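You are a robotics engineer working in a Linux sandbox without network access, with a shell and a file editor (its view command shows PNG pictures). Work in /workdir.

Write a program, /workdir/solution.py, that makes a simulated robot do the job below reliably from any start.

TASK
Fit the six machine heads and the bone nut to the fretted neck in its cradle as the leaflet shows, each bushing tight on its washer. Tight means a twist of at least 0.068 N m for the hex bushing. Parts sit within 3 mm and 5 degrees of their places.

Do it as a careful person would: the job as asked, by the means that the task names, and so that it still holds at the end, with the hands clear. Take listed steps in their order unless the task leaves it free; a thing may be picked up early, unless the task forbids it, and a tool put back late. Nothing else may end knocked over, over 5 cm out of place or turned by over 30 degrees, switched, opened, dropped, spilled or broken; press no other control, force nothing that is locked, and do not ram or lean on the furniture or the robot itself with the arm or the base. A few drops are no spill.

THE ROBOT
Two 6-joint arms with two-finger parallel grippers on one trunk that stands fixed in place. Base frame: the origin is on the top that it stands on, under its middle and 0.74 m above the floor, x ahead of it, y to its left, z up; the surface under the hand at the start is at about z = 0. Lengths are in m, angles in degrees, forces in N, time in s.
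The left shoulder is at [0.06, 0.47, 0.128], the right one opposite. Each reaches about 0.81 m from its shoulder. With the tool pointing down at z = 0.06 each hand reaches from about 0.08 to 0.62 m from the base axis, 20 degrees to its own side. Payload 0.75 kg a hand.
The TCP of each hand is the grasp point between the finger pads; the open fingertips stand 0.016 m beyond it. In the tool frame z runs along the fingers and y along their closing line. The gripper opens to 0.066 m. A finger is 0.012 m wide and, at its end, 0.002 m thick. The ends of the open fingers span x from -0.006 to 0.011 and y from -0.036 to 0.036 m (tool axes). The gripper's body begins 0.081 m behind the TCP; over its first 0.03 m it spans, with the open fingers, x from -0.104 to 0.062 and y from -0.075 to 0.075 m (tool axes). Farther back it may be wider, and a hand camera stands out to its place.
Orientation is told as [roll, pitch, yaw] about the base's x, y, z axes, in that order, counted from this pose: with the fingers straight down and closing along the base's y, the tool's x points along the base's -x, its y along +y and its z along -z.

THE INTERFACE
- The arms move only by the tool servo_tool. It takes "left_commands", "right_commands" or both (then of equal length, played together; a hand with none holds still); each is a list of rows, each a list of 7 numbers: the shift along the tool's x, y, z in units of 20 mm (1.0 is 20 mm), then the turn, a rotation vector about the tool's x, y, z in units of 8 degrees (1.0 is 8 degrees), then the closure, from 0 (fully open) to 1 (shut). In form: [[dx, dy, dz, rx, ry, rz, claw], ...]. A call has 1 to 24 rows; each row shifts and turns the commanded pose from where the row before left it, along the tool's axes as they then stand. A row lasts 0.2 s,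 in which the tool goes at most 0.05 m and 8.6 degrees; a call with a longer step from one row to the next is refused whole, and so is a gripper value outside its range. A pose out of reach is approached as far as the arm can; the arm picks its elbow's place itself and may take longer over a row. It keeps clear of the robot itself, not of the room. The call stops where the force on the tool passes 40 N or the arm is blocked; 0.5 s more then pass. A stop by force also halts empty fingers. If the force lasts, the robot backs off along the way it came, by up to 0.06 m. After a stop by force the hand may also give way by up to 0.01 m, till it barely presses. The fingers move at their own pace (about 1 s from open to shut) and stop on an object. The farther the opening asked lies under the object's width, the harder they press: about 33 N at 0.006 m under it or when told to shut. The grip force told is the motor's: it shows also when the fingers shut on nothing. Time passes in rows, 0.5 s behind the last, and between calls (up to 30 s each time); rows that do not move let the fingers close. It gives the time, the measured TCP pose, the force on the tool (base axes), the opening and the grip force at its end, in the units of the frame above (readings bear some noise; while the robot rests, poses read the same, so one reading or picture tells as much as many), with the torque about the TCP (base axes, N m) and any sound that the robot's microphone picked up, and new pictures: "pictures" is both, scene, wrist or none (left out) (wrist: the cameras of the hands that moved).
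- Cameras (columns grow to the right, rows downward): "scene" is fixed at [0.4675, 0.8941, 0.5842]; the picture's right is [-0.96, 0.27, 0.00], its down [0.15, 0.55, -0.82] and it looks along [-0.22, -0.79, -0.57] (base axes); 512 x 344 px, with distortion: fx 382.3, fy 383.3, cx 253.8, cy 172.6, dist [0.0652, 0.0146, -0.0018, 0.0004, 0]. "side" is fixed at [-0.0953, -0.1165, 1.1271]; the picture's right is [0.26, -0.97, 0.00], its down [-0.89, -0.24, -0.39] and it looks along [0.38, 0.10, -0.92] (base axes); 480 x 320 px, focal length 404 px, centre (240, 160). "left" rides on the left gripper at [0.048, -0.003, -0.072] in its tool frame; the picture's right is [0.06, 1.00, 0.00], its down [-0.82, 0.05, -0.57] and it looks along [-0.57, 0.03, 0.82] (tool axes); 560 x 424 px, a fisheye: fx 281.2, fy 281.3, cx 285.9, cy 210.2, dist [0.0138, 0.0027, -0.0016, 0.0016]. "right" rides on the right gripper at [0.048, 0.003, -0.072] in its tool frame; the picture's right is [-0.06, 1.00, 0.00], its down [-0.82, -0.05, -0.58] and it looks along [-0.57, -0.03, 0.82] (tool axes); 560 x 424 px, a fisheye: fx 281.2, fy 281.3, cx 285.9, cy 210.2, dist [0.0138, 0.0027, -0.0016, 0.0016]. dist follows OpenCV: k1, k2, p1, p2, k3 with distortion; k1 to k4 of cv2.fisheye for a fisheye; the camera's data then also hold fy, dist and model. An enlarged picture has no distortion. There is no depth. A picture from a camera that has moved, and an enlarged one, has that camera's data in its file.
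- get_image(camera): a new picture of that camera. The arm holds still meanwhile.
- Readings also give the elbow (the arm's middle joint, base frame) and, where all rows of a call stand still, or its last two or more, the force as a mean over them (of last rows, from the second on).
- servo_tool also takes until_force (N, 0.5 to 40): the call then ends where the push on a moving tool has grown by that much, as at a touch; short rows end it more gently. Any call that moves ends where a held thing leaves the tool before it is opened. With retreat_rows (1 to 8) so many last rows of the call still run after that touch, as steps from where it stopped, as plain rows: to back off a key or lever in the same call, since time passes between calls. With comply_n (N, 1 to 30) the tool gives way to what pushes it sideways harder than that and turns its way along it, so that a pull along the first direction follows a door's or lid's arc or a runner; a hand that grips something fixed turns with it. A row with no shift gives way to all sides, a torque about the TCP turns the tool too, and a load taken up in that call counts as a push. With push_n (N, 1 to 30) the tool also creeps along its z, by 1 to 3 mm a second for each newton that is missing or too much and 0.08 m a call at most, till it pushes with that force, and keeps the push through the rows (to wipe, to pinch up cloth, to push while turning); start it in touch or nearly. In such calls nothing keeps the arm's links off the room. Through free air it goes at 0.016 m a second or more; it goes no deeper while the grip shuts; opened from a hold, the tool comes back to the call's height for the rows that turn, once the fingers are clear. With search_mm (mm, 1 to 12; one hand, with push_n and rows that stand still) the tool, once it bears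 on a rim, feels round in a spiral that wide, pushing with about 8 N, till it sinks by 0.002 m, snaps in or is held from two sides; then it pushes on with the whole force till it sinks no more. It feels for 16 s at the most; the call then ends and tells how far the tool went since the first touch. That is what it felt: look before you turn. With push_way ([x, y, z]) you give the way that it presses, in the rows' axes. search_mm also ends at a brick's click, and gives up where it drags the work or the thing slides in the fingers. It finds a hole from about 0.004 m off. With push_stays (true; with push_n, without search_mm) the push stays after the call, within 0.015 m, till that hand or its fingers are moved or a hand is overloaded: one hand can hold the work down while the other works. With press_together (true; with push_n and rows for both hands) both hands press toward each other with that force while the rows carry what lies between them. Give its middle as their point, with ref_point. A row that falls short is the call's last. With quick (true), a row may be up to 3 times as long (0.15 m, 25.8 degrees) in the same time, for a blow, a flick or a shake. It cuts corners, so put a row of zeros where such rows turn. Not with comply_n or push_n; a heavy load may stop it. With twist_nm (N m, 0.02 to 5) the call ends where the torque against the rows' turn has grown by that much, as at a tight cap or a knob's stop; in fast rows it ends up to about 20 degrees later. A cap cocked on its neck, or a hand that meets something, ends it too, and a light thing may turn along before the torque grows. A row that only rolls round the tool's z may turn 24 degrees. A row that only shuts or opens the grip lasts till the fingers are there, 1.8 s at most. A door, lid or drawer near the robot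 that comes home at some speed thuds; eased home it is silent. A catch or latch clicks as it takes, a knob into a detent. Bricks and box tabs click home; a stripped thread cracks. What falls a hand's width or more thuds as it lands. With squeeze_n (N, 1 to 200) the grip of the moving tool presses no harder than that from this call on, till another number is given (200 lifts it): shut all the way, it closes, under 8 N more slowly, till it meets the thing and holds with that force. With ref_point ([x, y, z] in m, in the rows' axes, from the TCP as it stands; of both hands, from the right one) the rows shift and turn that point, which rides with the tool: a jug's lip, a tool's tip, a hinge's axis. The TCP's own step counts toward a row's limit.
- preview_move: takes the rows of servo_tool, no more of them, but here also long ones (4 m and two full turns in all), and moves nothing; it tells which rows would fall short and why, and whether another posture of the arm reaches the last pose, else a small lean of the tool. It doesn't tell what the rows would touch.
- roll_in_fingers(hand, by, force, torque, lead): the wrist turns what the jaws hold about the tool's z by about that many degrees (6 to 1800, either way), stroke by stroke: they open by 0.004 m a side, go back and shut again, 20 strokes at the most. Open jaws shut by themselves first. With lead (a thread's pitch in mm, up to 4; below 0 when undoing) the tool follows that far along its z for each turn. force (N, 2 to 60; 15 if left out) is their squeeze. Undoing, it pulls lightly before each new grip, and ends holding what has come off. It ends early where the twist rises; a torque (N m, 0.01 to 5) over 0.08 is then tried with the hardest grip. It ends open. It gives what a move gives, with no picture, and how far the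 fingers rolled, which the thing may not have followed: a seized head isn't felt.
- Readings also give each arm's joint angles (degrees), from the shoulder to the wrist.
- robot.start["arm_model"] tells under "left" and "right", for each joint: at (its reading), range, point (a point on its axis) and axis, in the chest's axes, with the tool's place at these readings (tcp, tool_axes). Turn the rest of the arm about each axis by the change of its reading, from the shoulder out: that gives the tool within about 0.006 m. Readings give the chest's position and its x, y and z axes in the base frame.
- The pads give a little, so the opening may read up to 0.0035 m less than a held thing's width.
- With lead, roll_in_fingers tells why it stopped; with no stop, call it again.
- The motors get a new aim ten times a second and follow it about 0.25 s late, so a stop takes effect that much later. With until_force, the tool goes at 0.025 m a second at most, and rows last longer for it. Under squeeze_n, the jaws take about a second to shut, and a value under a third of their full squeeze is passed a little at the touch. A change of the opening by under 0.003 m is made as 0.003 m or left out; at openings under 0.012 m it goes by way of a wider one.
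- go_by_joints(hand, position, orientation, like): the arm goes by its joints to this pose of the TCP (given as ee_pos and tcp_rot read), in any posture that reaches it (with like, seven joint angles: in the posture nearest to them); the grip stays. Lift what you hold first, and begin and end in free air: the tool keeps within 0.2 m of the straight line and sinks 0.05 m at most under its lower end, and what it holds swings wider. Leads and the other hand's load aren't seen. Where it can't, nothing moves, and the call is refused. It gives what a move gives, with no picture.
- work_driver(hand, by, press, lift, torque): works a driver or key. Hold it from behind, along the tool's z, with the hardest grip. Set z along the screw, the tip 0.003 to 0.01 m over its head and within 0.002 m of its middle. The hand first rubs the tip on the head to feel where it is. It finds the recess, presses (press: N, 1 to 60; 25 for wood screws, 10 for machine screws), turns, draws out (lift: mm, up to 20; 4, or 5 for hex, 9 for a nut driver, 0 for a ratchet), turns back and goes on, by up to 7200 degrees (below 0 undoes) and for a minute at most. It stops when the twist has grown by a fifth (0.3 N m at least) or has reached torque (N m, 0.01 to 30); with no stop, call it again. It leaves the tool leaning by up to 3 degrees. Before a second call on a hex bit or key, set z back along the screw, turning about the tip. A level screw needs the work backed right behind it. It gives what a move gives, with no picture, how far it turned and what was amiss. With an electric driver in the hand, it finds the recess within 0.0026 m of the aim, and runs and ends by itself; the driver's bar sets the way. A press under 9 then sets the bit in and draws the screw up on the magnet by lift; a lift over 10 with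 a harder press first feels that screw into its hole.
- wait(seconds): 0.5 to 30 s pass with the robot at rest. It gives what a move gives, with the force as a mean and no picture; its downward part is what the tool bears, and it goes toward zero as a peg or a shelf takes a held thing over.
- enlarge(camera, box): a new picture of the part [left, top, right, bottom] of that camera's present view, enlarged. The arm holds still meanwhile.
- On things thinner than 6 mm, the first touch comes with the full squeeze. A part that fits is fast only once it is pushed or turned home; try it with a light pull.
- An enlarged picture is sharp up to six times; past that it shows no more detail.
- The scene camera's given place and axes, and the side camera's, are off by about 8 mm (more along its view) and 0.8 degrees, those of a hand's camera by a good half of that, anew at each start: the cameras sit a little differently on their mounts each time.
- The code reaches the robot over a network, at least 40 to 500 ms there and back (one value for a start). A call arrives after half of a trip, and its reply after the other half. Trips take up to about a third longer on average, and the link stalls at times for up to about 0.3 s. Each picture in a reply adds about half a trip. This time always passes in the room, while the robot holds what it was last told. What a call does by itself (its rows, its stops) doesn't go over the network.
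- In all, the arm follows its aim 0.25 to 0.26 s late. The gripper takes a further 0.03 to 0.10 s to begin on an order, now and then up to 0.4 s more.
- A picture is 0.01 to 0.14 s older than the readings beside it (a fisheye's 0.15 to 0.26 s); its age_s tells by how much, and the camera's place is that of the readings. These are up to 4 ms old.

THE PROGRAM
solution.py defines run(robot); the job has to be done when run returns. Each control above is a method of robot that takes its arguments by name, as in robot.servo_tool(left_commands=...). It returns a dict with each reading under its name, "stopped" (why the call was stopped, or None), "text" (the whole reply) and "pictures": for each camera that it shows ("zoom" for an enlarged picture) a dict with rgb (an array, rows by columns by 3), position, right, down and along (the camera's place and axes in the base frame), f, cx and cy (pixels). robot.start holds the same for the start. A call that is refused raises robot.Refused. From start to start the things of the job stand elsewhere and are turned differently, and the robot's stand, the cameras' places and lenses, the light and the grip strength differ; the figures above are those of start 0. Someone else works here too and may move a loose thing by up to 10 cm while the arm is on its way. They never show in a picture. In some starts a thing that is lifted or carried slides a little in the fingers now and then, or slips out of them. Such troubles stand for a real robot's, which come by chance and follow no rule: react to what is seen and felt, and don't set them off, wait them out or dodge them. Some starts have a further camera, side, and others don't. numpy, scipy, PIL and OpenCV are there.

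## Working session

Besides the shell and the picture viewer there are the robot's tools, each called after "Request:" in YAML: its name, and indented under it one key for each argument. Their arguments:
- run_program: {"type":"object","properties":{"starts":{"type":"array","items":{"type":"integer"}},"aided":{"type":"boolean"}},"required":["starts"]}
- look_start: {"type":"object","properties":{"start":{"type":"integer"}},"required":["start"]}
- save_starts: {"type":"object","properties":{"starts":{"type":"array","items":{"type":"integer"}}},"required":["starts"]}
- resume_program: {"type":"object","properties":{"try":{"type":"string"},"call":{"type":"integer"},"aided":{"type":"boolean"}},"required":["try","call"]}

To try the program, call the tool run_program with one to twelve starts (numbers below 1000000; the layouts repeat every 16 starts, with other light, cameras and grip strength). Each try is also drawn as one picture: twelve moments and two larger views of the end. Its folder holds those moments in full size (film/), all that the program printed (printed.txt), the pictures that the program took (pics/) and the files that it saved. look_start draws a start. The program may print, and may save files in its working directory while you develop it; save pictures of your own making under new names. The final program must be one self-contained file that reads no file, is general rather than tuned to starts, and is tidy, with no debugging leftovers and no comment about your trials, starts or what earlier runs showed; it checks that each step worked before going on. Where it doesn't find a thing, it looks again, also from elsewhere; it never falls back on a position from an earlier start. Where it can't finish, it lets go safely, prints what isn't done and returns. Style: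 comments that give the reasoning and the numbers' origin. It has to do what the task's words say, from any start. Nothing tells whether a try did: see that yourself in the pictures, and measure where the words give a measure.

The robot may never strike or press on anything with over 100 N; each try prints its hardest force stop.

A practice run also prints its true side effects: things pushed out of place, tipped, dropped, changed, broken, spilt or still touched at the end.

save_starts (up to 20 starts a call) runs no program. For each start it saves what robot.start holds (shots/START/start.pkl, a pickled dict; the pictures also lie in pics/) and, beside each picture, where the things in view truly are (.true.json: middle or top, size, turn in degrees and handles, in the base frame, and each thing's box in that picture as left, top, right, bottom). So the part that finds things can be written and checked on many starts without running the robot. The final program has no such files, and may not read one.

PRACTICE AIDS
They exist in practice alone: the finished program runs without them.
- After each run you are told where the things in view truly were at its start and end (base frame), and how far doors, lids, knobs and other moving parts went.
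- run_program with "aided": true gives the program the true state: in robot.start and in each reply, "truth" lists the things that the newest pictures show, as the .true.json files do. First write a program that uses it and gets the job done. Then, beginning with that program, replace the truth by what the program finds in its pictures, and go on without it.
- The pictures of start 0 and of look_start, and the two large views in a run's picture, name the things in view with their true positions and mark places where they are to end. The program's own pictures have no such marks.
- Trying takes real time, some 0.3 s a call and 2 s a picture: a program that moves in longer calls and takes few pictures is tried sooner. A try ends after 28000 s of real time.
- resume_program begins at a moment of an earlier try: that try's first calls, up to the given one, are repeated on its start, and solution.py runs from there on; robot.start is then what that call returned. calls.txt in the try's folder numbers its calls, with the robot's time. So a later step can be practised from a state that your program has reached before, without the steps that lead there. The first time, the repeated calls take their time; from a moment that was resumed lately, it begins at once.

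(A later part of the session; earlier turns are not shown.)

```bash
cd /workdir; cat dev/a_base.py dev/b_vision.py
```

```text
import copy
import functools
import itertools

import cv2
import numpy as np
from scipy.optimize import least_squares
from scipy.spatial import ConvexHull
from scipy.spatial.transform import Rotation

# Lengths are in mm and poses are 4 x 4 matrices throughout; only the calls to the robot use metres.
X, Y, Z = np.eye(3)
DOWN = np.diag([-1.0, 1.0, -1.0])  # the tool's axes at roll = pitch = yaw = 0


class Failed(Exception):
    """A step that cannot be done."""


class Mishap(Exception):
    """An attempt that went wrong; the step can be tried again."""


def unit(v):
    return np.asarray(v, float) / np.linalg.norm(v)


def turn(axis, degrees=None):
    """Rotation matrix about an axis, or from a rotation vector in radians."""
    vector = np.asarray(axis, float) if degrees is None else unit(axis) * np.radians(degrees)
    return cv2.Rodrigues(vector)[0]


def turn_vector(rotation):
    return Rotation.from_matrix(rotation).as_rotvec()


def pose(place=(0, 0, 0), rotation=np.eye(3)):
    result = np.eye(4)
    result[:3, :3], result[:3, 3] = rotation, place
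    return result


def inverse(frame):
    return pose(-frame[:3, :3].T @ frame[:3, 3], frame[:3, :3].T)


def apply(frame, points):
    return np.asarray(points, float) @ frame[:3, :3].T + frame[:3, 3]


def shifted(frame, shift):
    return pose(frame[:3, 3] + shift, frame[:3, :3])


def square_up(rotation):
    u, _, v = np.linalg.svd(rotation)
    return u @ v


def between(a, b, part):
    swing = turn_vector(b[:3, :3] @ a[:3, :3].T)
    return pose(a[:3, 3] + part * (b[:3, 3] - a[:3, 3]), turn(swing * part) @ a[:3, :3])


def gap(a, b):
    """Distance and angle (degrees) between two poses."""
    return np.linalg.norm(a[:3, 3] - b[:3, 3]), np.degrees(np.linalg.norm(turn_vector(a[:3, :3] @ b[:3, :3].T)))


def heading(vector):
    return np.degrees(np.arctan2(vector[1], vector[0]))


def wrap(degrees, period=360.0):
    return (degrees + period / 2) % period - period / 2


def tool_axes(yaw, lean=0.0):
    """Fingers down, the camera looking toward the heading yaw; a positive lean swings the fingertips that way."""
    return turn(Z, yaw) @ turn(Y, -lean) @ DOWN


# ---------------------------------------------------------------- pictures and shapes

class View:
    """One picture with its lens, and the camera's pose in the frame that the caller works in."""

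    def __init__(self, picture, frame=None):
        self.rgb = np.asarray(picture["rgb"])
        self.told = pose(1000 * np.asarray(picture["position"]),
                         square_up(np.array([picture["right"], picture["down"], picture["along"]]).T))
        self.frame = self.told if frame is None else frame
        self.focal = np.array([picture["f"], picture.get("fy", picture["f"])])
        self.centre = np.array([picture["cx"], picture["cy"]])
        self.fisheye = picture.get("model") == "fisheye"
        self.dist = np.asarray(picture.get("dist", np.zeros(4)), float)
        self.size = np.array(self.rgb.shape[1::-1])
        self.blurred, self.sloped = {}, {}

    def pixels(self, local):
        """Pixels of points given in the camera's own axes."""
        local = np.asarray(local, float)
        if self.fisheye:
            side = np.hypot(local[..., 0], local[..., 1]) + 1e-9
            angle = np.arctan2(side, local[..., 2])
            flat = local[..., :2] * (angle * np.polyval(np.r_[self.dist[::-1], 1], angle ** 2) / side)[..., None]
        else:
            flat = local[..., :2] / np.maximum(local[..., 2:], 1e-3)
        return flat * self.focal + self.centre

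    def project(self, points):
        return self.pixels(apply(inverse(self.frame), points))

    def rays(self, pixels):
        flat = (np.asarray(pixels, float) - self.centre) / self.focal
        if self.fisheye:
            bent = np.linalg.norm(flat, axis=-1, keepdims=True) + 1e-9
            angle = bent
            for _ in range(4):
                angle = bent / np.polyval(np.r_[self.dist[::-1], 1], angle ** 2)
            local = np.concatenate([flat / bent * np.sin(angle), np.cos(angle)], axis=-1)
        else:
            local = np.concatenate([flat, np.ones_like(flat[..., :1])], axis=-1)
        return local / np.linalg.norm(local, axis=-1, keepdims=True) @ self.frame[:3, :3].T

    def on_level(self, pixels, height):
        rays, eye = self.rays(pixels), self.frame[:3, 3]
        return eye + rays * (height - eye[2]) / np.minimum(rays[..., 2:], -1e-3)

    def holds(self, pixels, margin=0):
        return np.all((pixels >= margin) & (pixels <= self.size - 1 - margin), axis=-1)

    def tones(self, blur):
        """Log colours: an edge then has the same step under any exposure."""
        if blur not in self.blurred:
            self.blurred[blur] = cv2.GaussianBlur(np.log(self.rgb.astype(np.float32) + 25), (0, 0), blur)
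        return self.blurred[blur]

    def slopes(self, blur):
        """The tones' slopes to the right and downward, scaled to the height of the step that makes them."""
        if blur not in self.sloped:
            self.sloped[blur] = [cv2.Sobel(self.tones(blur), cv2.CV_32F, dx, 1 - dx, scale=1.8 * np.hypot(blur, 1) / 8)
                                 for dx in (1, 0)]
        return self.sloped[blur]


def sample(image, pixels):
    pixels = np.asarray(pixels, np.float32)
    flat = pixels.reshape(pixels.shape[0], -1, 2)
    values = cv2.remap(image, flat[..., 0], flat[..., 1], cv2.INTER_LINEAR, borderMode=cv2.BORDER_REPLICATE)
    return values.reshape(pixels.shape[:-1] + image.shape[2:])


def circle(radius, height, at=(0, 0), sides=32):
    angle = np.arange(sides) * 2 * np.pi / sides
    return np.c_[at[0] + radius * np.cos(angle), at[1] + radius * np.sin(angle), np.full(sides, float(height))]


def oblong(half_x, half_y, radius, height, at=(0, 0)):
    """Outline of a rectangle with rounded corners."""
    steps = np.linspace(0, np.pi / 2, 6) if radius else np.zeros(1)
    corners = [np.c_[sx * (half_x - radius) + radius * np.cos(steps + k * np.pi / 2),
                     sy * (half_y - radius) + radius * np.sin(steps + k * np.pi / 2)]
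               for k, (sx, sy) in enumerate([(1, 1), (-1, 1), (-1, -1), (1, -1)])]
    outline = np.vstack(corners) + at
    return np.c_[outline, np.full(len(outline), float(height))]


class Solid:
    """The convex body between two outlines with equally many corners."""

    def __init__(self, low, high):
        self.low, self.high = np.asarray(low, float), np.asarray(high, float)
        self.middle = (self.low.mean(0) + self.high.mean(0)) / 2
        ahead = np.roll(self.low + self.high, -1, 0) - (self.low + self.high)
        normals = [np.cross(ahead, self.high - self.low)]
        normals += [np.cross(ring - ring.mean(0), np.roll(ring, -1, 0) - ring.mean(0)).sum(0)[None]
                    for ring in (self.low, self.high)]
        self.normals = np.vstack(normals)
        self.normals /= np.linalg.norm(self.normals, axis=1, keepdims=True)
        anchors = np.vstack([self.low, self.low[:1], self.high[:1]])
        self.normals *= np.sign(np.sum((anchors - self.middle) * self.normals, axis=1))[:, None]
        self.limits = np.sum(anchors * self.normals, axis=1)

    def moved(self, frame):
        return Solid(apply(frame, self.low), apply(frame, self.high))

    def shrunk(self, by):
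        smaller = copy.copy(self)
        smaller.limits = self.limits - by
        return smaller

    def hides(self, points, eye, grow=-0.03):
        """Which of the lines of sight from the points to the eye pass through the body."""
        room = self.limits + grow - points @ self.normals.T
        rate = (eye - points) @ self.normals.T
        reach = room / np.where(np.abs(rate) < 1e-9, 1e-9, rate)
        enter = np.where(rate <= -1e-9, reach, 0).max(1)
        leave = np.where(rate > -1e-9, reach, 1).min(1)
        return enter < leave

    def clearance(self, points):
        """A lower bound of the points' distance from the body, below 0 inside it."""
        return (points @ self.normals.T - self.limits).max(-1)

    def upright_edges(self, eye):
        """The edges between the outlines that show: sharp ones and those on the silhouette."""
        sides, facing = self.normals[:-2], self.normals[:-2] @ eye > self.limits[:-2]
        sharp = np.sum(sides * np.roll(sides, 1, 0), axis=1) < np.cos(np.radians(28))
        chosen = sharp | (facing != np.roll(facing, 1))
        return np.stack([self.low[chosen], self.high[chosen]], axis=1)


def segments(line, closed=True):
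    line = np.asarray(line, float)
    pairs = np.stack([line, np.roll(line, -1, 0)], axis=1)
    return pairs if closed else pairs[:-1]


class Shape:
    """What a part shows of itself: solids, which also hide what is behind them, and lines on their surface.

    Blocks only hide. A line may have a facing: it then shows only to an eye on that side.
    """

    def __init__(self, solids=(), lines=(), facings=(), blocks=()):
        self.solids, self.lines, self.facings, self.blocks = list(solids), list(lines), list(facings), list(blocks)

    def draw(self, pairs, facing=(0, 0, 0)):
        pairs = np.asarray(pairs, float).reshape(-1, 2, 3)
        self.lines.append(pairs)
        self.facings.append(np.broadcast_to(np.asarray(facing, float), (len(pairs), 3)))
        return self

    def stack(self, outlines, drawn=None):
        """Adds the solids between successive outlines; drawn tells which outlines are edges (all, if left out)."""
        self.solids += [Solid(a, b) for a, b in zip(outlines, outlines[1:])]
        for k in range(len(outlines)) if drawn is None else drawn:
            self.draw(segments(outlines[k]))
        return self

    def hollow(self, outlines, skip=None):
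        """Adds the outlines of a recess, from the rim down: each shows where the wall above it faces the eye."""
        for k, ring in enumerate(outlines):
            pairs = segments(ring)
            facing = np.zeros((len(pairs), 3))
            if k:
                facing = np.cross(pairs[:, 1] - pairs[:, 0], ring - outlines[k - 1])
                facing *= np.sign(np.sum(facing[:, :2] * (ring.mean(0) - pairs.mean(1))[:, :2], axis=1))[:, None]
            keep = np.ones(len(pairs), bool) if skip is None else ~skip(pairs)
            self.draw(pairs[keep], facing[keep])
        return self

    def moved(self, frame):
        return Shape([s.moved(frame) for s in self.solids], [apply(frame, line) for line in self.lines],
                     [facing @ frame[:3, :3].T for facing in self.facings], [s.moved(frame) for s in self.blocks])

    def __add__(self, other):
        return Shape(self.solids + other.solids, self.lines + other.lines, self.facings + other.facings,
                     self.blocks + other.blocks)

    def bodies(self):
        return self.solids + self.blocks

    def corners(self):
        return np.vstack([line.reshape(-1, 3) for line in self.lines])

    def edges(self, eye, step):
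        """Points about step apart on the edges that the eye sees, and the edges' directions there."""
        pairs = np.vstack(self.lines)
        pairs = pairs[np.sum(np.vstack(self.facings) * (eye - pairs[:, 0]), axis=1) >= 0]
        pairs = np.vstack([pairs] + [solid.upright_edges(eye) for solid in self.solids])
        along = pairs[:, 1] - pairs[:, 0]
        length = np.linalg.norm(along, axis=1) + 1e-9
        ends = np.cumsum(length)
        marks = np.arange(step / 2, ends[-1], step)
        index = np.searchsorted(ends, marks)
        points = pairs[index, 1] - along[index] * ((ends[index] - marks) / length[index])[:, None]
        seen = np.ones(len(points), bool)
        for solid in self.bodies():
            seen[seen] = ~solid.hides(points[seen], eye)
        return points[seen], (along / length[:, None])[index[seen]]


# ---------------------------------------------------------------- fitting a shape's edges to pictures

EDGE_STEP = 0.035  # the least step in log colour that counts as an edge; the grain makes about 0.01


class Trace:
    """The visible edge points of a shape in one view, and the edges of the picture found across them."""

    def __init__(self, view, shape, frame, screens, spacing=7.0):
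        self.view = view
        eye = view.frame[:3, 3]
        local_eye = apply(inverse(frame), eye)
        self.scale = view.focal[0] / np.linalg.norm(local_eye - shape.corners().mean(0))  # pixels a mm
        points, along = shape.edges(local_eye, spacing / self.scale)
        world = apply(frame, points)
        keep = view.holds(view.project(world), 4) & (apply(inverse(view.frame), world)[:, 2] > 20)
        for solid in screens:
            keep[keep] = ~solid.hides(world[keep], eye, grow=0.4)
        points, along, world = points[keep], along[keep], world[keep]
        self.pixels = view.project(world)
        tangent = view.project(apply(frame, points + 0.05 * along)) - self.pixels
        length = np.linalg.norm(tangent, axis=1)
        keep = length > 0.01 * self.scale  # an edge seen end on tells nothing
        self.points, self.pixels = points[keep], self.pixels[keep]
        self.tangent = tangent[keep] / length[keep, None]
        self.normal = self.tangent[:, ::-1] * [1, -1]

    def search(self, reach):
        """Keeps the offsets and strengths of the four best edges within reach pixels across each point."""
        stride = max(0.5, reach / 16)
        blur = float(np.clip(round(stride * 2) / 2, 1.0, 3.0))
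        offsets = np.arange(-18, 19) * stride
        spots = (self.pixels[:, None, None] + offsets[None, :, None, None] * self.normal[:, None, None]
                 + np.array([-2.5, 0, 2.5])[None, None, :, None] * self.tangent[:, None, None])
        profile = sample(self.view.tones(blur), spots).mean(2)
        slope = np.linalg.norm(profile[:, 2:] - profile[:, :-2], axis=2) / (2 * stride) * 1.8 * np.hypot(blur, 1)
        before, here, after = slope[:, :-2], slope[:, 1:-1], slope[:, 2:]
        peak = np.where((here >= before) & (here > after), here, 0)
        place = offsets[2:-2] + stride * np.clip((after - before) / (4 * here - 2 * before - 2 * after + 1e-9), -1, 1)
        best = np.argsort(-np.minimum(peak, 0.25) * np.exp(-(place / reach) ** 2) - 0.01 * peak, axis=1)[:, :4]
        self.offsets, self.strength = np.take_along_axis(place, best, 1), np.take_along_axis(peak, best, 1)

    def misses(self, frame, width):
        """Each point's distance in pixels from the edges within about width of it, and how much that counts.

        Chamfers make parallel edges, so all near ones pull at first; as width shrinks, the nearest is left.
        """
        moved = np.sum((self.view.project(apply(frame, self.points)) - self.pixels) * self.normal, axis=1)
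        miss = moved[:, None] - self.offsets
        pull = np.clip((self.strength - 0.5 * EDGE_STEP) / (4 * EDGE_STEP), 0, 1) * np.exp(-0.5 * (miss / width) ** 2)
        total = pull.sum(1) + 1e-9
        return np.sum(pull * miss, axis=1) / total, total / (total + 0.25)

    def rates(self, frame, pivot):
        """How the points' distances change with a shift of the part and a turn about the pivot."""
        world = apply(frame, self.points)
        here = self.view.project(world)
        shift = np.stack([np.sum((self.view.project(world + 0.01 * axis) - here) * self.normal, axis=1) / 0.01
                          for axis in (X, Y, Z)], axis=1)
        return np.c_[shift, np.cross(world - pivot, shift)]

    def best_shift(self, reach, steps=22):
        """The shift in the picture, up to reach pixels, that lays most points on edges, and their share."""
        stride = max(1.5, reach / steps)
        line = np.arange(-reach, reach + stride / 2, stride)
        shifts = np.stack(np.meshgrid(line, line), axis=-1).reshape(-1, 2)
        some = slice(None, None, max(1, len(self.pixels) // 160))
        spots = self.pixels[some, None] + shifts[None]
        across = [sample(slope, spots) for slope in self.view.slopes(float(np.clip(round(stride), 1.0, 4.0)))]
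        normal, tangent = self.normal[some, None], self.tangent[some, None]
        square = np.linalg.norm(across[0] * normal[..., :1] + across[1] * normal[..., 1:], axis=2)
        askew = np.linalg.norm(across[0] * tangent[..., :1] + across[1] * tangent[..., 1:], axis=2)
        score = (np.tanh(np.maximum(square - askew, 0) / (3 * EDGE_STEP)) * self.view.holds(spots)).mean(0)
        best = np.argmax(score * (1 - 0.15 * np.sum(shifts ** 2, axis=1) / reach ** 2))
        return shifts[best], score[best]


class Fit:
    """A pose, and the share of the shape's edge points that lie on edges of the pictures there."""

    def __init__(self, frame, share=0.0, count=0, spread=None):
        self.frame, self.share, self.count = frame, share, count
        self.support = count * (share - 0.6)  # by chance up to 0.6 of them do; this ranks poses that show more edges or fewer
        self.spread = np.eye(6) * 1e4 if spread is None else spread  # covariance of shift and turn


def fit(views, shape, guess, slack, screens=None, hunt=0.0, reach=1.5, start=None):
    """The pose of a shape that lays its edges on those of the pictures.

    slack: how far the guess may be off, as three mm and three degrees along the work axes.
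    screens: for each view, the solids that may hide the shape. hunt, reach: mm of the coarse and the fine search.
    """
    screens = screens or [[] for _ in views]
    middle = shape.corners().mean(0)
    firmness = np.diag(1 / np.r_[slack[:3], np.radians(slack[3:])] ** 2)
    frame = guess if start is None else start
    if hunt:
        trace = Trace(views[0], shape, frame, screens[0])
        if len(trace.points) < 12:
            return Fit(frame)
        shift, _ = trace.best_shift(hunt * trace.scale)
        eye, spot = views[0].frame[:3, 3], trace.pixels.mean(0)
        frame = shifted(frame, (views[0].rays(spot + shift) - views[0].rays(spot))
                        * np.linalg.norm(apply(frame, trace.points.mean(0)) - eye))
    for stage in (1.0, 0.6, 0.35, 0.2, 0.1, 0.0):
        traces = [Trace(view, shape, frame, screen) for view, screen in zip(views, screens)]
        traces = [trace for trace in traces if len(trace.points) >= 6]
        if not traces:
            return Fit(frame)
        widths = [max(1.1, 0.6 * stage * reach * trace.scale) for trace in traces]
        for trace, width in zip(traces, widths):
            trace.search(max(6.0, 3 * width))
        for _ in range(5):
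            pivot = apply(frame, middle)
            off = np.r_[pivot - apply(guess, middle), turn_vector(frame[:3, :3] @ guess[:3, :3].T)]
            matrix, pull, near = firmness.copy(), firmness @ off, []
            for trace, width in zip(traces, widths):
                miss, weight = trace.misses(frame, width)
                near.append(weight / 0.8)
                # Neighbouring points err together, so each counts as if it were 1.4 widths unsure.
                weight = weight / (1.4 * width) ** 2
                rates = trace.rates(frame, pivot)
                matrix += rates.T @ (rates * weight[:, None])
                pull += rates.T @ (miss * weight)
            step = -1.3 * np.linalg.solve(matrix, pull)
            swing = turn(step[3:])
            frame = pose(pivot + step[:3] + swing @ (frame[:3, 3] - pivot), swing @ frame[:3, :3])
    near = np.concatenate(near)
    return Fit(frame, near.mean(), len(near), np.linalg.inv(matrix))


def best_fit(view, shape, guess, slack, screens, hunt, others=()):
    """The fit from a guess or, where that is poor, a clearly better one from a narrower or wider search or another guess."""
    found = fit([view], shape, guess, slack, [screens])
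    if found.share < 0.85:
        fits = [fit([view], shape, guess, slack, [screens], reach=0.4)]
        fits += [fit([view], shape, frame, slack, [screens], hunt=hunt) for frame in (guess, *others)]
        best = max(fits, key=lambda one: one.support)
        return best if best.support > found.support + 0.04 * found.count else found
    return found
```

```bash
cd /workdir; cat dev/c_arm.py
```

```text
# ---------------------------------------------------------------- the arms

OPEN = 66.0  # the gripper's widest opening
ELBOW_LEAD = np.degrees(np.arctan2(60, 300))  # the elbow stands 60 mm ahead of the upper arm's 300 mm line
# The joints' ranges with some degrees to spare. The wrist only bends down, and keeps off its straight, singular pose.
LOWEST = np.array([-170.0, -95, 6, -130, 14, -168])
HIGHEST = np.array([170.0, 66, 170, 130, 122, 168])
STALL = 5.5  # friction holds the shoulder back by up to 4 mm more than its slack; beyond this, something is in the way
STILL = np.zeros(6)


class Arm:
    """One arm. Its joints are waist, shoulder, elbow, forearm roll, wrist bend and tool roll, in degrees."""

    def __init__(self, robot, side):
        self.robot, self.side = robot, side
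        model = robot.start["arm_model"][side]
        points = 1000 * np.array(model["point"])
        self.shoulder = points[1] + 1000 * np.array(robot.start["chest position"])
        self.upper, self.fore, self.hand = (np.linalg.norm(a - b) for a, b in (
            (points[3], points[1]), (points[5], points[3]), (1000 * np.array(model["tcp"]), points[5])))
        self.offsets = np.zeros(6)  # true joint angles less the read ones
        self.other = None  # the other arm, which creeps by some mm while this one works
        self.note(robot.start)
        self.lens = View(robot.start["pictures"][side])
        self.eye = inverse(self.read) @ self.lens.told  # the camera in the tool's frame
        self.aim = self.joints.copy()  # where the command is believed to stand
        self.sides = np.zeros(6)  # the way that each joint went last
        self.claw = max(0.0, 1 - self.opening / OPEN)

    def note(self, reply):
        self.reply = reply
        axes = Rotation.from_euler("xyz", reply[self.side + "_tcp_rot"], degrees=True).as_matrix() @ DOWN
        self.read = pose(1000 * np.array(reply[self.side + "_ee_pos"]), axes)
        self.joints = self.angles(self.read)
        self.opening = 1000 * reply[self.side + "_grip_width"]
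        self.force = np.array(reply[self.side + "_ft_force"])

    def links(self, joints):
        """The tool's pose, and each joint's axis and a point on it."""
        waist = turn(Z, joints[0])
        elbow = self.shoulder + self.upper * waist @ turn(Y, joints[1] + ELBOW_LEAD)[:, 2]
        forearm = waist @ turn(Y, joints[1] + joints[2])
        wrist = elbow + self.fore * forearm[:, 2]
        rolled = forearm @ turn(Z, joints[3])
        tool = rolled @ turn(Y, joints[4]) @ turn(Z, joints[5])
        axes = np.array([Z, waist[:, 1], waist[:, 1], forearm[:, 2], rolled[:, 1], tool[:, 2]])
        return pose(wrist + self.hand * tool[:, 2], tool), axes, np.array([self.shoulder] * 2 + [elbow] + [wrist] * 3)

    def forward(self, joints):
        return self.links(joints)[0]

    def rates(self, joints, point):
        """The shift of a point of the hand and the hand's turn (radians) for one degree of each joint."""
        _, axes, points = self.links(joints)
        return np.radians(np.vstack([np.cross(axes, point - points).T, axes.T]))

    def angles(self, tool):
        """The joints for a pose of the tool; beyond its reach the elbow comes out straight, below its range."""
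        wrist = tool[:3, 3] - self.hand * tool[:3, 2] - self.shoulder
        waist = heading(wrist)
        bend = np.arccos(np.clip((wrist @ wrist - self.upper ** 2 - self.fore ** 2) / (2 * self.upper * self.fore), -1, 1))
        upper = np.arctan2(np.hypot(*wrist[:2]), wrist[2]) - np.arctan2(self.fore * np.sin(bend), self.upper + self.fore * np.cos(bend))
        rest = (turn(Z, waist) @ turn(Y, np.degrees(upper + bend))).T @ tool[:3, :3]
        elbow = np.degrees(bend) + ELBOW_LEAD if bend > 0 else 0.0
        return np.array([waist, np.degrees(upper) - ELBOW_LEAD, elbow, heading(rest[:2, 2]),
                         np.degrees(np.arccos(np.clip(rest[2, 2], -1, 1))), heading([-rest[2, 0], rest[2, 1]])])

    def slack(self, joints):
        """How many degrees friction makes each joint trail its command (measured); the shoulder's grows with its load."""
        reach = np.linalg.norm((self.forward(joints)[:3, 3] - self.shoulder)[:2])
        return np.array([0.15, np.interp(reach, (200, 380), (0.5, 0.8)), 0.43, 0.24, 0.29, 0.12])

    @property
    def tool(self):
        return self.forward(self.joints + self.offsets)

    def joints_for(self, tool):
        return self.angles(tool) - self.offsets

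    def reaches(self, tool):
        joints = self.joints_for(tool)
        return bool(np.all((joints >= LOWEST) & (joints <= HIGHEST)))

    def call(self, rows, **options):
        """Plays rows of six numbers with the present claw, and tells why they stopped, if they did."""
        commands = {self.side + "_commands": [[*map(float, row), self.claw] for row in rows]}
        try:
            self.note(self.robot.servo_tool(**commands, **options))
            self.other.note(self.reply)
            stop = self.reply["stopped"]
        except self.robot.Refused as refusal:
            stop = "refused: %s" % refusal
        if stop or "push_n" in options:
            self.aim, self.sides = self.joints.copy(), np.zeros(6)
        return stop

    def send(self, path, rest=0, **options):
        """Leads the command through a list of joint angles, a row each, and then rests for some rows."""
        frames = [self.forward(joints) for joints in [self.aim, *path]]
        steps = [inverse(a) @ b for a, b in zip(frames, frames[1:])]
        rows = [np.r_[step[:3, 3] / 20, np.degrees(turn_vector(step[:3, :3])) / 8] for step in steps] + [STILL] * rest
        for first in range(0, len(rows), 24):
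            stop = self.call(rows[first:first + 24], **options)
            if stop:
                return stop
        self.aim = np.array([self.aim, *path][-1])
        return None

    def follow(self, tools, step=45.0, **options):
        """Moves the joints through poses of the tool in rows of step mm at most, leading each joint by its slack."""
        before, last, path, aim = self.joints, self.joints, [], self.aim
        for goal in map(self.joints_for, tools):
            self.sides = np.where(np.abs(goal - last) > 0.15, np.sign(goal - last), self.sides)
            lead = goal + self.slack(goal) * self.sides
            count = 1
            while True:
                part = np.linspace(aim, lead, count + 1)
                frames = [self.forward(joints) for joints in part]
                excess = max(np.max(np.divide(gap(a, b), (step, 8.3))) for a, b in zip(frames, frames[1:]))
                if excess <= 1:
                    break
                count = max(count + 1, int(count * excess))
            path += list(part[1:])
            last, aim = goal, lead
        stop = self.send(path, **options)
        if not stop:
            # Rows are relative, so errors in the belief would add up; but a joint that ran trails by just its slack.
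            self.aim = np.where(np.abs(self.joints - before) > 2, self.joints + self.slack(self.joints) * self.sides, self.aim)
        return stop

    def steer(self, point, goal, wide):
        """The turns of the first three joints that take a point of the hand to a goal, and the shoulder's mm a degree.

        The waist and the elbow are left alone where the shoulder would swing the point past the goal within wide mm.
        """
        here = apply(self.tool, point)
        rates = self.rates(self.joints + self.offsets, here)[:3, :3]
        lever, change = np.linalg.norm(rates[:, 1]), np.linalg.solve(rates, goal - here)
        change[np.abs(change) * np.linalg.norm(np.cross(rates.T, rates[:, 1] / lever), axis=1) <= wide] = 0
        change[1] = (goal - here - rates @ change) @ rates[:, 1] / lever ** 2
        return change, lever

    def nudge(self, change):
        """Turns the first three joints a little.

        A joint that is left at the edge of its slack slips on by chance, so all but the shoulder end in the middle of it.
        """
        change, slack = np.r_[change, 0, 0, 0], 0.8 * self.slack(self.joints)
        rest = np.array([0, np.sign(change[1]) or self.sides[1], 0, 0, 0, 0])
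        sides = np.where(change, np.sign(change), rest)
        lead, self.sides = self.aim + change + slack * (sides - self.sides), rest
        return self.send([lead] if np.all(sides == rest) else [lead, lead, lead + slack * (rest - sides)])

    def settle(self, point, goal, wide, high, over=0.0, tries=8):
        """Brings a point of the hand within wide and high mm of the goal, or of the place over mm before it on the
        shoulder's arc. Each try lands about 0.5 mm off, by chance. It gives up where something bars the way down."""
        lead = 0.0
        for attempt in range(tries):
            ease, height = 1 + 0.08 * attempt, apply(self.tool, point)[2]
            change, lever = self.steer(point, goal, wide * ease)
            change[1] -= over / lever
            change[1] *= abs(change[1]) * lever > high * ease
            if not change.any() or lead > STALL:
                return None
            stop = self.nudge(0.8 * change)
            if stop:
                return stop
            lead = max(0.0, lead + 0.8 * change[1] * lever - height + apply(self.tool, point)[2]) * (change[1] >= 0)

    def roll(self, degrees, **options):
        """Turns the last joint alone, clockwise as the hand sees it; such a row may turn 24 degrees."""
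        count = 1 + int(abs(degrees) / 24)
        self.aim[5] += degrees
        return self.call([[0, 0, 0, 0, 0, degrees / count / 8]] * count, **options)

    def twist(self):
        """The torque in N m with which the hand turns something clockwise."""
        return -np.dot(self.reply[self.side + "_ft_torque"], self.read[:3, 2])

    def push(self, force, drag=(0, 0, 0)):
        """Presses straight down for a moment, and then drags what it presses on by a shift."""
        rows = [STILL] * 4 + [np.r_[np.dot(drag, self.tool[:3, :3]) / 20 / 4, 0, 0, 0]] * 4 * bool(np.any(drag))
        return self.call(rows, push_n=force, push_way=(-self.tool[2, :3]).tolist())

    def over(self, tool, point, height):
        """The pose with a point of the hand that much higher and the wrist's joints the same."""
        joints, goal = self.angles(tool), apply(tool, point) + Z * height
        for _ in range(3):
            here = apply(self.forward(joints), point)
            joints[:3] += np.linalg.solve(self.rates(joints, here)[:3, :3], goal - here)
        return self.forward(joints)

    def set_opening(self, width, squeeze=200):
        self.claw = float(np.clip(1 - width / OPEN, 0, 1))
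        self.call([STILL], squeeze_n=squeeze)

    def screens(self):
        """The fingers, as far as they stand in the camera's way."""
        return [solid.moved(self.tool) for solid in finger_solids(self.opening, 85)]

    def sights(self, point):
        """Whether a point shows in this hand's picture as it stands."""
        self.lens.frame = self.tool @ self.eye
        return bool(self.lens.holds(self.lens.project(point), 10))

    def look(self, point=None, radius=None):
        """The whole picture of this hand's camera, or an enlarged one of the ball about a point."""
        self.lens.frame = self.tool @ self.eye
        if point is None:
            return View(self.robot.get_image(camera=self.side)["pictures"][self.side], self.lens.frame)
        half = np.clip(radius / np.linalg.norm(point - self.lens.frame[:3, 3]) * self.lens.focal[0], 30, 150)
        middle = np.clip(self.lens.project(point), half, self.lens.size - half)
        box = [int(corner) for corner in np.r_[middle - half, middle + half]]
        return View(self.robot.enlarge(camera=self.side, box=box)["pictures"]["zoom"], self.lens.frame)

    def viewpoint(self, point, distance, yaw, lean=0.0, off=15.0):
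        """The tool's pose in which the camera sees the point from that far, off degrees ahead of the fingers' way."""
        axes = tool_axes(yaw, lean)
        return pose(point - axes @ (distance * turn(Y, -off)[:, 2] + self.eye[:3, 3]), axes)
```

```bash
cd /workdir; cat dev/d_parts.py dev/e_calib.py dev/f_find.py
```

```text
# ---------------------------------------------------------------- the shapes, as measured in close-up pictures

TIP = 16.0  # the fingertips stand this far beyond the TCP
PAD = 3.75  # and their middle this far along the tool's x
NEST_TOP = 27.0
POSTS = [np.array([x, y, 0.0]) for y in (-40, 0, 40) for x in (-20, 20)]  # about the middle of the nest and of the holes


def finger_solids(opening, length):
    """The last mm of the fingers: 10 by 1.5 mm at the tip, wider and thicker farther up."""
    def outline(side, up):
        xs = (PAD - 5 - 0.361 * up, PAD + 5 + 0.19 * up)
        ys = (side * (opening / 2 - 0.12 + 0.106 * up), side * (opening / 2 + 1.37 + 0.476 * up))
        return [[xs[i], ys[k], TIP - up] for i, k in ((0, 0), (1, 0), (1, 1), (0, 1))]
    return [Solid(outline(side, 0), outline(side, length)) for side in (-1, 1)]


def finger_shape(opening):
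    solids = finger_solids(opening, 30)
    return Shape(solids).draw([segments(solid.low) for solid in solids])


def block_points(xs, ys, zs, step):
    lines = [np.linspace(low, high, 2 + int((high - low) / step)) for low, high in (xs, ys, zs)]
    points = np.stack(np.meshgrid(*lines), axis=-1).reshape(-1, 3)
    return points[((points == points.min(0)) | (points == points.max(0))).any(1)]


# The rail, the camera, the gripper's motor and the wrist, each with 5 mm to spare.
HAND_BODY = np.vstack([block_points(*spans, 18) for spans in (
    ((-38, 38), (-80, 80), (-103, -68)), ((33, 67), (-20, 20), (-105, -64)), ((-109, -35), (-31, 31), (-140, -90)),
    ((-40, 40), (-40, 40), (-250, -140)))])


@functools.lru_cache(None)
def hand_points(opening):
    """Points all over the hand at a whole number of mm of opening, closer together toward the fingertips."""
    points = [HAND_BODY]
    for up in (0.01, 2, 4, 7, 10, 14, 19, 25, 32, 40, 50, 61, 72):
        for finger in finger_solids(opening, up):
            low, high = finger.high.min(0), finger.high.max(0) + X * up / 7  # the fingers bulge toward the camera
            points.append(block_points(*zip(low, high), 5 + up / 8))
    return np.unique(np.vstack(points), axis=0)


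def head_shape():
    """Origin under the post; the button points along x."""
    shape = Shape().stack([oblong(11, 10, 3.2, 0), oblong(11, 10, 3.2, 9.75), oblong(9.8, 8.8, 2, 11)])
    post = [(4.7, 11), (4.7, 14.3), (3, 16.5), (3, 32.9), (2.25, 35), (3, 37), (3, 38.6), (2, 40)]
    shape.stack([circle(radius, height) for radius, height in post], drawn=[0, 7])
    shape.stack([oblong(7, 9, 5.2, 2.9, (30, -4)), oblong(7, 9, 5.2, 7, (30, -4)), oblong(6, 8, 4.2, 8, (30, -4))])
    stem = [circle(1.75, x, (-4, 5), 16)[:, [2, 0, 1]] for x in (11, 23)]
    return shape.stack(stem, drawn=[])


def bushing_shape():
    """Origin under the hex, which is 10 mm across its flats; the thread points along -z."""
    shape = Shape().stack([circle(5.77, 0, sides=6), circle(5.77, 4.5, sides=6)])
    shape.stack([circle(3.45, -8.45), circle(3.75, -8.15), circle(3.75, 0)], drawn=[0])
    return shape.draw(segments(circle(3.05, 4.5)))


def washer_shape():
    """Origin in the middle of its underside."""
    shape = Shape(blocks=[Solid(circle(7.4, 0), circle(7.1, 0.7))])
    return shape.draw([segments(circle(radius, height)) for radius, height in ((7.5, 0.3), (6.58, 1.5), (4.96, 1.5), (4.23, 0.77))])


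def nest_shape():
    """Origin in the middle of the nest's top, y toward the near end of the cradle."""
    shape = Shape().draw(segments(oblong(39, 66.1, 3.3, 0)))
    foot = segments(oblong(39, 66.1, 3.3, -13))
    shape.draw(foot, np.cross(foot[:, 1] - foot[:, 0], Z))
    for x, y, _ in POSTS:
        side = np.sign(x)
        groove = y - 4 * side

        def in_groove(pairs):
            return (np.abs(pairs[:, :, 1].mean(1) - groove) < 5) & (side * pairs[:, :, 0].mean(1) > 28)
        shape.hollow([oblong(11.7, 10.75, 2.7, height, (x, y)) for height in (-0.3, -5.4)], in_groove)
        shape.draw([[[31.7 * side, groove + d, -0.4], [39 * side, groove + d, -0.4]] for d in (-3.73, 3.73)])
    return shape.draw(segments([[-51.7, -200, -13.2], [-51.7, 86.8, -13.2], [51.7, 86.8, -13.2], [51.7, -200, -13.2]], False))


def ends_of(rows, height):
    """The outline of a body that is symmetric about y, from (half width, y) pairs."""
    return np.array([[x, y, height] for x, y in rows] + [[-x, y, height] for x, y in rows[::-1] if x], float)


def box(half_x, ys, zs):
    return Solid(*(ends_of([(half_x, y) for y in ys], z) for z in zs))


HEADSTOCK = [(22, -84), (26.9, -72), (35.3, -60), (36.3, 63.2), (22, 74.2), (0, 81)]
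HEADSTOCK_TOP, FRETBOARD_TOP = 14.0, 28.15
SLOT = np.array([0, -98.9, 24.1])  # the middle of the nut slot's floor; the slot is 5.67 mm wide
HEEL = -572.0


def neck_half_width(y):
    return np.interp(y, [HEEL, SLOT[1]], [28, 20.65])


def neck_shape():
    """Origin on the back, amid the six holes; y points to the headstock's tip."""
    top = ends_of(HEADSTOCK, HEADSTOCK_TOP)
    shape = Shape(blocks=[Solid(ends_of(HEADSTOCK[2:], 0), ends_of(HEADSTOCK[2:], HEADSTOCK_TOP - 0.1))])
    shape.draw(segments(top, False)).draw([segments(circle(5.05, HEADSTOCK_TOP, post)) for post in POSTS])
    for near, far in ((-89.85, -96.07), (-101.74, -150)):
        rows = [(neck_half_width(y), y) for y in (far, near)]
        shape.blocks.append(Solid(ends_of(rows, 22.5), ends_of(rows, FRETBOARD_TOP - 0.1)))
        shape.draw(segments(ends_of(rows, FRETBOARD_TOP), far > -100))
    return shape


def fretboard_shape(near, far):
    """The fretboard's edges and frets between two places along the neck; the scale is 648 mm."""
    shape = Shape().draw([[[side * neck_half_width(y), y, FRETBOARD_TOP] for y in (near, far)] for side in (-1, 1)])
    for y in -101.74 - 648 * (1 - 2 ** (-np.arange(1, 22) / 12)):
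        if far < y < near:
            shape.draw([[[side * (neck_half_width(y) - 1), y + d, FRETBOARD_TOP + 0.3] for side in (-1, 1)] for d in (-1.08, 1.08)])
    return shape


def nut_shape():
    """Origin in the middle of its underside, x along it; six string slots cross its top."""
    shape = Shape().stack([oblong(21, 2.49, 0.64, 0.3), oblong(21, 2.49, 0.64, 9.4)])
    return shape.draw([[[x + d, y, 9.95] for y in (-2.3, 2.3)] for x in np.arange(-17.5, 18, 7) for d in (-0.45, 0.45)], Z)


PEGS = [np.array([-19.85, y, 17.0]) for y in np.arange(-85, 86, 34)]  # where the washers rest on the strip


def strip_shape():
    return Shape().stack([oblong(38, 105, 1, 0), oblong(38, 105, 1, 8.06)])


def leaflet_shape():
    """Origin under the left end of its lower edge; it leans back along x."""
    return Shape().draw(segments([[0, -424, 4], [0, 0, 4], [147, 0, 266], [147, -424, 266]]))


# ---------------------------------------------------------------- finding the cameras' and the joints' errors

def find_eye(arm):
    """The camera sits some mm off its told place; the open fingers in its picture tell where it is."""
    for hunt in (9, 14):
        arm.set_opening(OPEN)
        view = arm.look(apply(arm.tool, [PAD, 0, TIP - 5]), 52)
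        view.frame = arm.eye
        fingers = fit([view], finger_shape(arm.opening), pose(), (5, 5, 5, 0.6, 0.6, 0.6), hunt=hunt, reach=4)
        if fingers.share > 0.75:
            arm.eye = arm.first_eye = inverse(fingers.frame) @ arm.eye
            return
        arm.follow([shifted(arm.tool, [-20, 0, 20])])
    raise Failed("the %s camera does not show the fingers" % arm.side)


def find_offsets(arms, sightings):
    """Sets the joint offsets and camera mounts that make all sightings of the nest agree, and returns the nest's pose.

    A sighting is an arm, its joints as read and the nest's pose in its camera's frame. The nest is level, 27 mm high.
    """
    tips = pose([0, 0, TIP])

    def unpack(values):
        nest, own = pose([*values[:2], NEST_TOP], turn(Z, values[2])), dict(zip(arms, values[3:].reshape(-1, 12)))
        eyes = {arm: tips @ pose(own[arm][6:9], turn(np.radians(own[arm][9:]))) @ inverse(tips) @ arm.first_eye for arm in arms}
        return nest, {arm: own[arm][:6] for arm in arms}, eyes

    def misses(values):
        nest, offsets, eyes = unpack(values)
        seen = [arm.forward(joints + offsets[arm]) @ eyes[arm] @ sighted for arm, joints, sighted in sightings]
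        apart = [np.r_[(frame[:3, 3] - nest[:3, 3]) / 0.5, turn_vector(frame[:3, :3] @ nest[:3, :3].T) / np.radians(0.2)]
                 for frame in seen]
        # The offsets come to about 3 degrees; the fingers gave the camera's place to 0.3 mm and 0.3 degrees.
        return np.concatenate(apart + [values[3:] / np.tile(np.repeat([3, 0.3], 6), len(arms))])

    arm, joints, sighted = sightings[0]
    first = arm.forward(joints) @ arm.first_eye @ sighted
    values = least_squares(misses, np.r_[first[:2, 3], heading(first[:3, 0]), np.zeros(12 * len(arms))]).x
    nest, offsets, eyes = unpack(least_squares(misses, values, loss="soft_l1", f_scale=2).x)
    for arm in arms:
        arm.offsets, arm.eye = offsets[arm], eyes[arm]
    return nest


# ---------------------------------------------------------------- finding things on the table

CELL = 2.0
CORNER = np.array([-120.0, -680.0])
GRID = np.stack(np.meshgrid(np.arange(CORNER[0], 880, CELL), np.arange(CORNER[1], 720, CELL)), axis=-1)

# Hues are brightness, warmth and greenness in log colours, counted from the bare table; these are as the cameras show them.
HUE_MIX = np.array([[1 / 3, 1, -0.5], [1 / 3, 0, 1], [1 / 3, -1, -0.5]], np.float32)
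BARE, MAPLE, ROSEWOOD, WALNUT = (0, 0, 0), (0.33, 0.3, 0.04), (-0.55, 0.44, -0.1), (-0.3, 0.53, -0.03)
GREEN, STEEL = (-0.25, -0.19, 0.26), (0.3, 0.1, 0)

# The large things as seen from above: outlines and their hues, painted in this order.
PAINTS = {
    "nest": [(oblong(62, 100, 0, 0), BARE), (oblong(52, 93, 0, 0, (0, -7)), MAPLE), (oblong(39, 66, 0, 0), GREEN)],
    "neck": [(oblong(48, 125, 0, 0, (0, -30)), BARE), (ends_of(HEADSTOCK, 0), MAPLE), (oblong(21, 33, 0, 0, (0, -122)), ROSEWOOD)],
    "strip": [(oblong(50, 117, 0, 0), BARE), (oblong(38, 105, 0, 0), WALNUT)] + [(circle(7, 0, peg), STEEL) for peg in PEGS],
}


def on_table(places, height):
    return np.concatenate([places, np.full(places.shape[:-1] + (1,), float(height))], axis=-1)


def hues(view):
    """A whole picture's hues, and where it shows something other than the black robot."""
    tones = view.tones(0.7) @ HUE_MIX
    pixels = view.project(on_table(GRID[280:600:4, 90:400:4], 0).reshape(-1, 3))  # x 60 to 680, y -120 to 520
    seen = sample(tones, pixels[view.holds(pixels)][None])[0]
    seen = seen[seen[:, 0] > np.percentile(seen[:, 0], 90) - 0.9]
    apart = (seen[:, None] - seen[None, ::20]) * [0.4, 1, 1]
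    alike = np.linalg.norm(apart, axis=2) < 0.1
    tones = tones - np.median(seen[alike[:, np.argmax(alike.sum(0))]], axis=0)  # the commonest tone is the table's
    black = (tones[..., 0] < -0.45) & (tones[..., 1] < 0.25) & (tones[..., 2] < 0.08)
    black = cv2.morphologyEx(black.astype(np.uint8), cv2.MORPH_OPEN, np.ones((7, 7)))
    return tones, cv2.dilate(black, np.ones((9, 9))) == 0


class Overview:
    """The table from above in cells of 4 mm, each from the nearest picture that shows it."""

    def __init__(self, views):
        self.points = on_table(GRID[::2, ::2], 10)
        self.hues = np.zeros(self.points.shape, np.float32)
        nearest = np.full(self.points.shape[:2], 600.0)
        for view in views:
            tones, clear = hues(view)
            pixels, distance = view.project(self.points), np.linalg.norm(self.points - view.frame[:3, 3], axis=2)
            better = view.holds(pixels, 3) & (sample(clear.astype(np.float32), pixels) > 0.99) & (distance < nearest)
            self.hues[better], nearest[better] = sample(tones, pixels)[better], distance[better]
        self.power = np.sum(self.hues ** 2, axis=2) + np.float32(0.1) * (nearest == 600)  # unseen is not the same as bare

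    def match(self, paint, yaws):
        """The correlation of a painted pattern where it fits best, and its pose there."""
        half = int(np.linalg.norm(paint[0][0], axis=1).max() / (2 * CELL)) + 1
        best = (-1.0, None)
        for yaw in yaws:
            pattern = np.zeros((2 * half + 1, 2 * half + 1, 4), np.float32)
            for outline, hue in paint:
                corners = ((outline @ turn(Z, yaw).T)[:, :2] / (2 * CELL) + half) * 16
                cv2.fillPoly(pattern, [corners.astype(np.int32)], (*hue, 1), shift=4)
            alike = sum(cv2.filter2D(self.hues[..., k], -1, pattern[..., k]) for k in range(3))
            own = np.sum(pattern[..., :3] ** 2)
            score = alike / np.sqrt(own * np.maximum(cv2.filter2D(self.power, -1, pattern[..., 3]), 0.3 * own))
            cell = np.unravel_index(np.argmax(score), score.shape)
            if score[cell] > best[0]:
                best = score[cell], pose(self.points[cell] * [1, 1, 0], turn(Z, yaw))
        return best

    def paper_corner(self, relief):
        """The near left corner of the wide white area that is none of the known things; the wall lies farther back."""
        white = (self.hues[..., 0] > 0.17) & (self.hues[..., 1] < 0.25) & (relief.under(self.points) == 0)
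        wide = cv2.morphologyEx(white.astype(np.uint8), cv2.MORPH_OPEN, np.ones((5, 9))) > 0
        wide &= self.points[..., 0] > self.points[relief.under(self.points) > 0][:, 0].mean()
        points = self.points[wide]
        return (1.0, pose(points[np.argmax(points @ [-5, 1, 0])] * [1, 1, 0])) if len(points) else (0.0, pose())


MARK_HEIGHT = 6.0  # a resting part shows its colour about this far over what it rests on


def spots(view, ground, near=None):
    """The small white and brass spots: their colours and places, the largest first.

    A spot needs bare table about it, unless it lies within 120 mm of the place near which something has fallen.
    """
    tones, clear = hues(view)
    bare = (np.abs(tones - [-0.05, 0, 0]) < [0.25, 0.1, 0.07]).all(2).astype(np.float32)
    excess = tones - (cv2.medianBlur(np.clip(128 + 100 * tones, 0, 255).astype(np.uint8), 41) - 128.0) / 100
    white = ((excess[..., 0] > 0.11) | (excess[..., 1] < -0.15) & (tones[..., 0] > 0.2)) & (tones[..., 1] < 0.27)
    brass = (excess[..., 1] > 0.3) & (tones[..., 2] > 0.08)
    found = []
    for colour, marked, least in (("white", white, 60), ("brass", brass, 35)):
        marked = cv2.morphologyEx((marked & clear).astype(np.uint8), cv2.MORPH_OPEN, np.ones((3, 3)))
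        _, _, stats, middles = cv2.connectedComponentsWithStats(marked)
        for count, pixel in zip(stats[1:, cv2.CC_STAT_AREA], middles[1:]):
            line = np.array([view.on_level(pixel, height + MARK_HEIGHT) for height in range(70, -1, -1)])
            point = line[np.argmax(line[:, 2] - MARK_HEIGHT < ground.under(line) + 0.5)]
            distance = np.linalg.norm(point - view.frame[:3, 3])
            area = count * (distance / view.focal[0]) ** 2
            if least < area < 900 and distance < 480 and view.holds(pixel, 12):
                ring = view.project(circle(16 if colour == "white" else 11, point[2], point))[None]
                likely = sample(bare, ring).mean() > 0.55 or near is not None and np.linalg.norm((point - near)[:2]) < 120
                if likely and sample(clear.astype(np.float32), ring).min() > 0.5:
                    found.append((area, colour, point))
    return [spot[1:] for spot in sorted(found, key=lambda spot: -spot[0])]


class Grip:
    """A way to take a part: hold is the tool's pose in the part's frame, with the spot bite mm up the pads."""

    def __init__(self, spot, closing, approach, bite, width, cost):
        axes = np.array([np.cross(closing, approach), closing, approach]).T
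        self.hold = pose(spot - axes @ [PAD, 0, TIP - bite], axes)
        self.spot, self.gape, self.cost = np.array(spot, float), width + 8, cost


class Kind:
    """A kind of small part. Its mark is the point that shows as a spot of its colour."""

    def __init__(self, name, count, shape, colour, mark, balance, grips):
        self.name, self.count, self.shape, self.colour, self.grips = name, count, shape, colour, grips
        self.mark = np.array(mark, float)
        self.radius = np.linalg.norm(shape.corners() - self.mark, axis=1).max()
        hull = ConvexHull(np.vstack([shape.corners()] + [ring for s in shape.solids for ring in (s.low, s.high)]))
        self.hull = hull.points[hull.vertices]
        # It rests firmly on each face of its hull that lies well under its centre of mass; faces as far from that are alike.
        rests = {}
        for *normal, offset in hull.equations:
            height = -(np.dot(normal, balance) + offset)
            level = Rotation.align_vectors([-Z], [normal])[0].as_matrix()
            foot = circle(0.13 * height, 0.001 - height, sides=8) @ level + balance
            if (foot @ hull.equations[:, :3].T + hull.equations[:, 3]).max() < 0:
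                rests.setdefault(round(height, 1), pose([0, 0, -offset], level))
        self.rests = [rests[height] for height in sorted(rests)]


def around(step):
    return [turn(Z, angle)[:, 0] for angle in range(0, 360, step)]


def low_grips(rest, spot, closing, width, cost):
    """Leaning grips on a part in one of its rests, each raised till the fingertips' lower corner clears the table by 1.3 mm."""
    for lean in (0, 20, 30, 37, 42, 47, 52, -20, -30, -37, -42, -47, -52):
        point = apply(rest, spot)
        point[2] = max(point[2], 1.3 + 5 * abs(np.sin(np.radians(lean))) + 3 * np.cos(np.radians(lean)))
        yield Grip(apply(inverse(rest), point), closing @ rest[:3, :3], turn(closing, lean) @ -Z @ rest[:3, :3], 3, width, cost + abs(lean) / 60)


# A head is taken by its post, which leaves the housing free for the pocket.
HEAD = Kind("machine head", 6, head_shape(), "white", (30, -4, 7), (1.5, -0.3, 8), [
    Grip((0, 0, 27), closing, turn(closing, lean) @ -Z, 8, 6, abs(lean) / 30 + 0.5 * max(0, -closing[1]))
    for closing in around(15) for lean in (0, -15, 15, -30, 30, -42, 42, -52, 52, -70, 70, -90, 90)])
# A bushing is taken by its hex, as deep as the table lets the fingertips go.
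BUSHING = Kind("bushing", 6, bushing_shape(), "brass", (0, 0, -1), (0, 0, -0.4), [
    Grip((0, 0, 2.25), closing, turn(closing, lean) @ -Z, bite, 11, (3 - bite) / 2 + (lean < 0))
    for closing in around(30) for lean in (0, 20, 35, 42, 50, 70, 85, 100, 115, 135, 180, -20, -35, -42, -50, -70, -85, -100, -115, -135)
    for bite in (3, 2, 1)])
# Where it lies too far out for that, it is first brought closer in a grip from end to end or askew.
BUSHING.grips += [grip for closing in around(10) for along in [abs(closing @ BUSHING.rests[0][:3, 2])] if along > 0.15
                  for grip in low_grips(BUSHING.rests[0], (0, 0, 0.5 - 2 * along), closing, 13.5, 2.5 + 4 * along * (1 - along))]
# The nut is taken by its faces, above the 4 mm that sink into the slot; one that has fallen over is turned up by its ends.
NUT = Kind("nut", 1, nut_shape(), "white", (0, 0, 7), (0, 0, 4.9), [
    Grip((0, 0, 8.5), side * Y, turn(Y, lean) @ -Z, 3 - abs(lean) / 12, 5, abs(lean) / 20) for side in (-1, 1) for lean in range(-30, 31, 10)])
NUT.grips += [grip for rest in NUT.rests for angle, width in ((0, 42), (90, 10), (180, 42), (270, 10))
              for grip in low_grips(rest, (0, 0, 5), turn(Z, angle) @ rest[:3, 0], width, 2)]
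WASHER = Kind("washer", 6, washer_shape(), "white", (0, 0, 1), (0, 0, 0.7), [
    Grip((0, 0, 0.5), closing, turn(closing, lean) @ -Z, 2.5, 15, abs(lean) / 15) for closing in around(15) for lean in (0, -12, 12, -24, 24)])
RESTING = (4, 4, 2, 1.5, 1.5, 8)  # how far the guess of a resting part's pose may be off


def identify(view, kind, point, screens):
    """The best fit of a part that rests on a level surface with its mark at a point, or on the line of sight to that."""
    pixel, tries = view.project(point), []
    for rest in kind.rests:
        for yaw in np.arange(0, 360, 8):
            frame = pose(Z * (point[2] - MARK_HEIGHT), turn(Z, yaw)) @ rest
            mark = apply(frame, kind.mark)
            frame = shifted(frame, view.on_level(pixel, mark[2]) - mark)
            trace = Trace(view, kind.shape, frame, screens)
            if len(trace.points) > 15:
                shift, score = trace.best_shift(3.5 * trace.scale, 5)
                tries.append((score * len(trace.points) ** 0.3, shifted(frame, view.on_level(pixel + shift, mark[2]) - view.on_level(pixel, mark[2]))))
    fits = [fit([view], kind.shape, frame, RESTING, [screens], reach=2) for _, frame in sorted(tries, key=lambda t: -t[0])[:5]]
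    return max(fits, key=lambda found: found.support, default=Fit(pose()))
```

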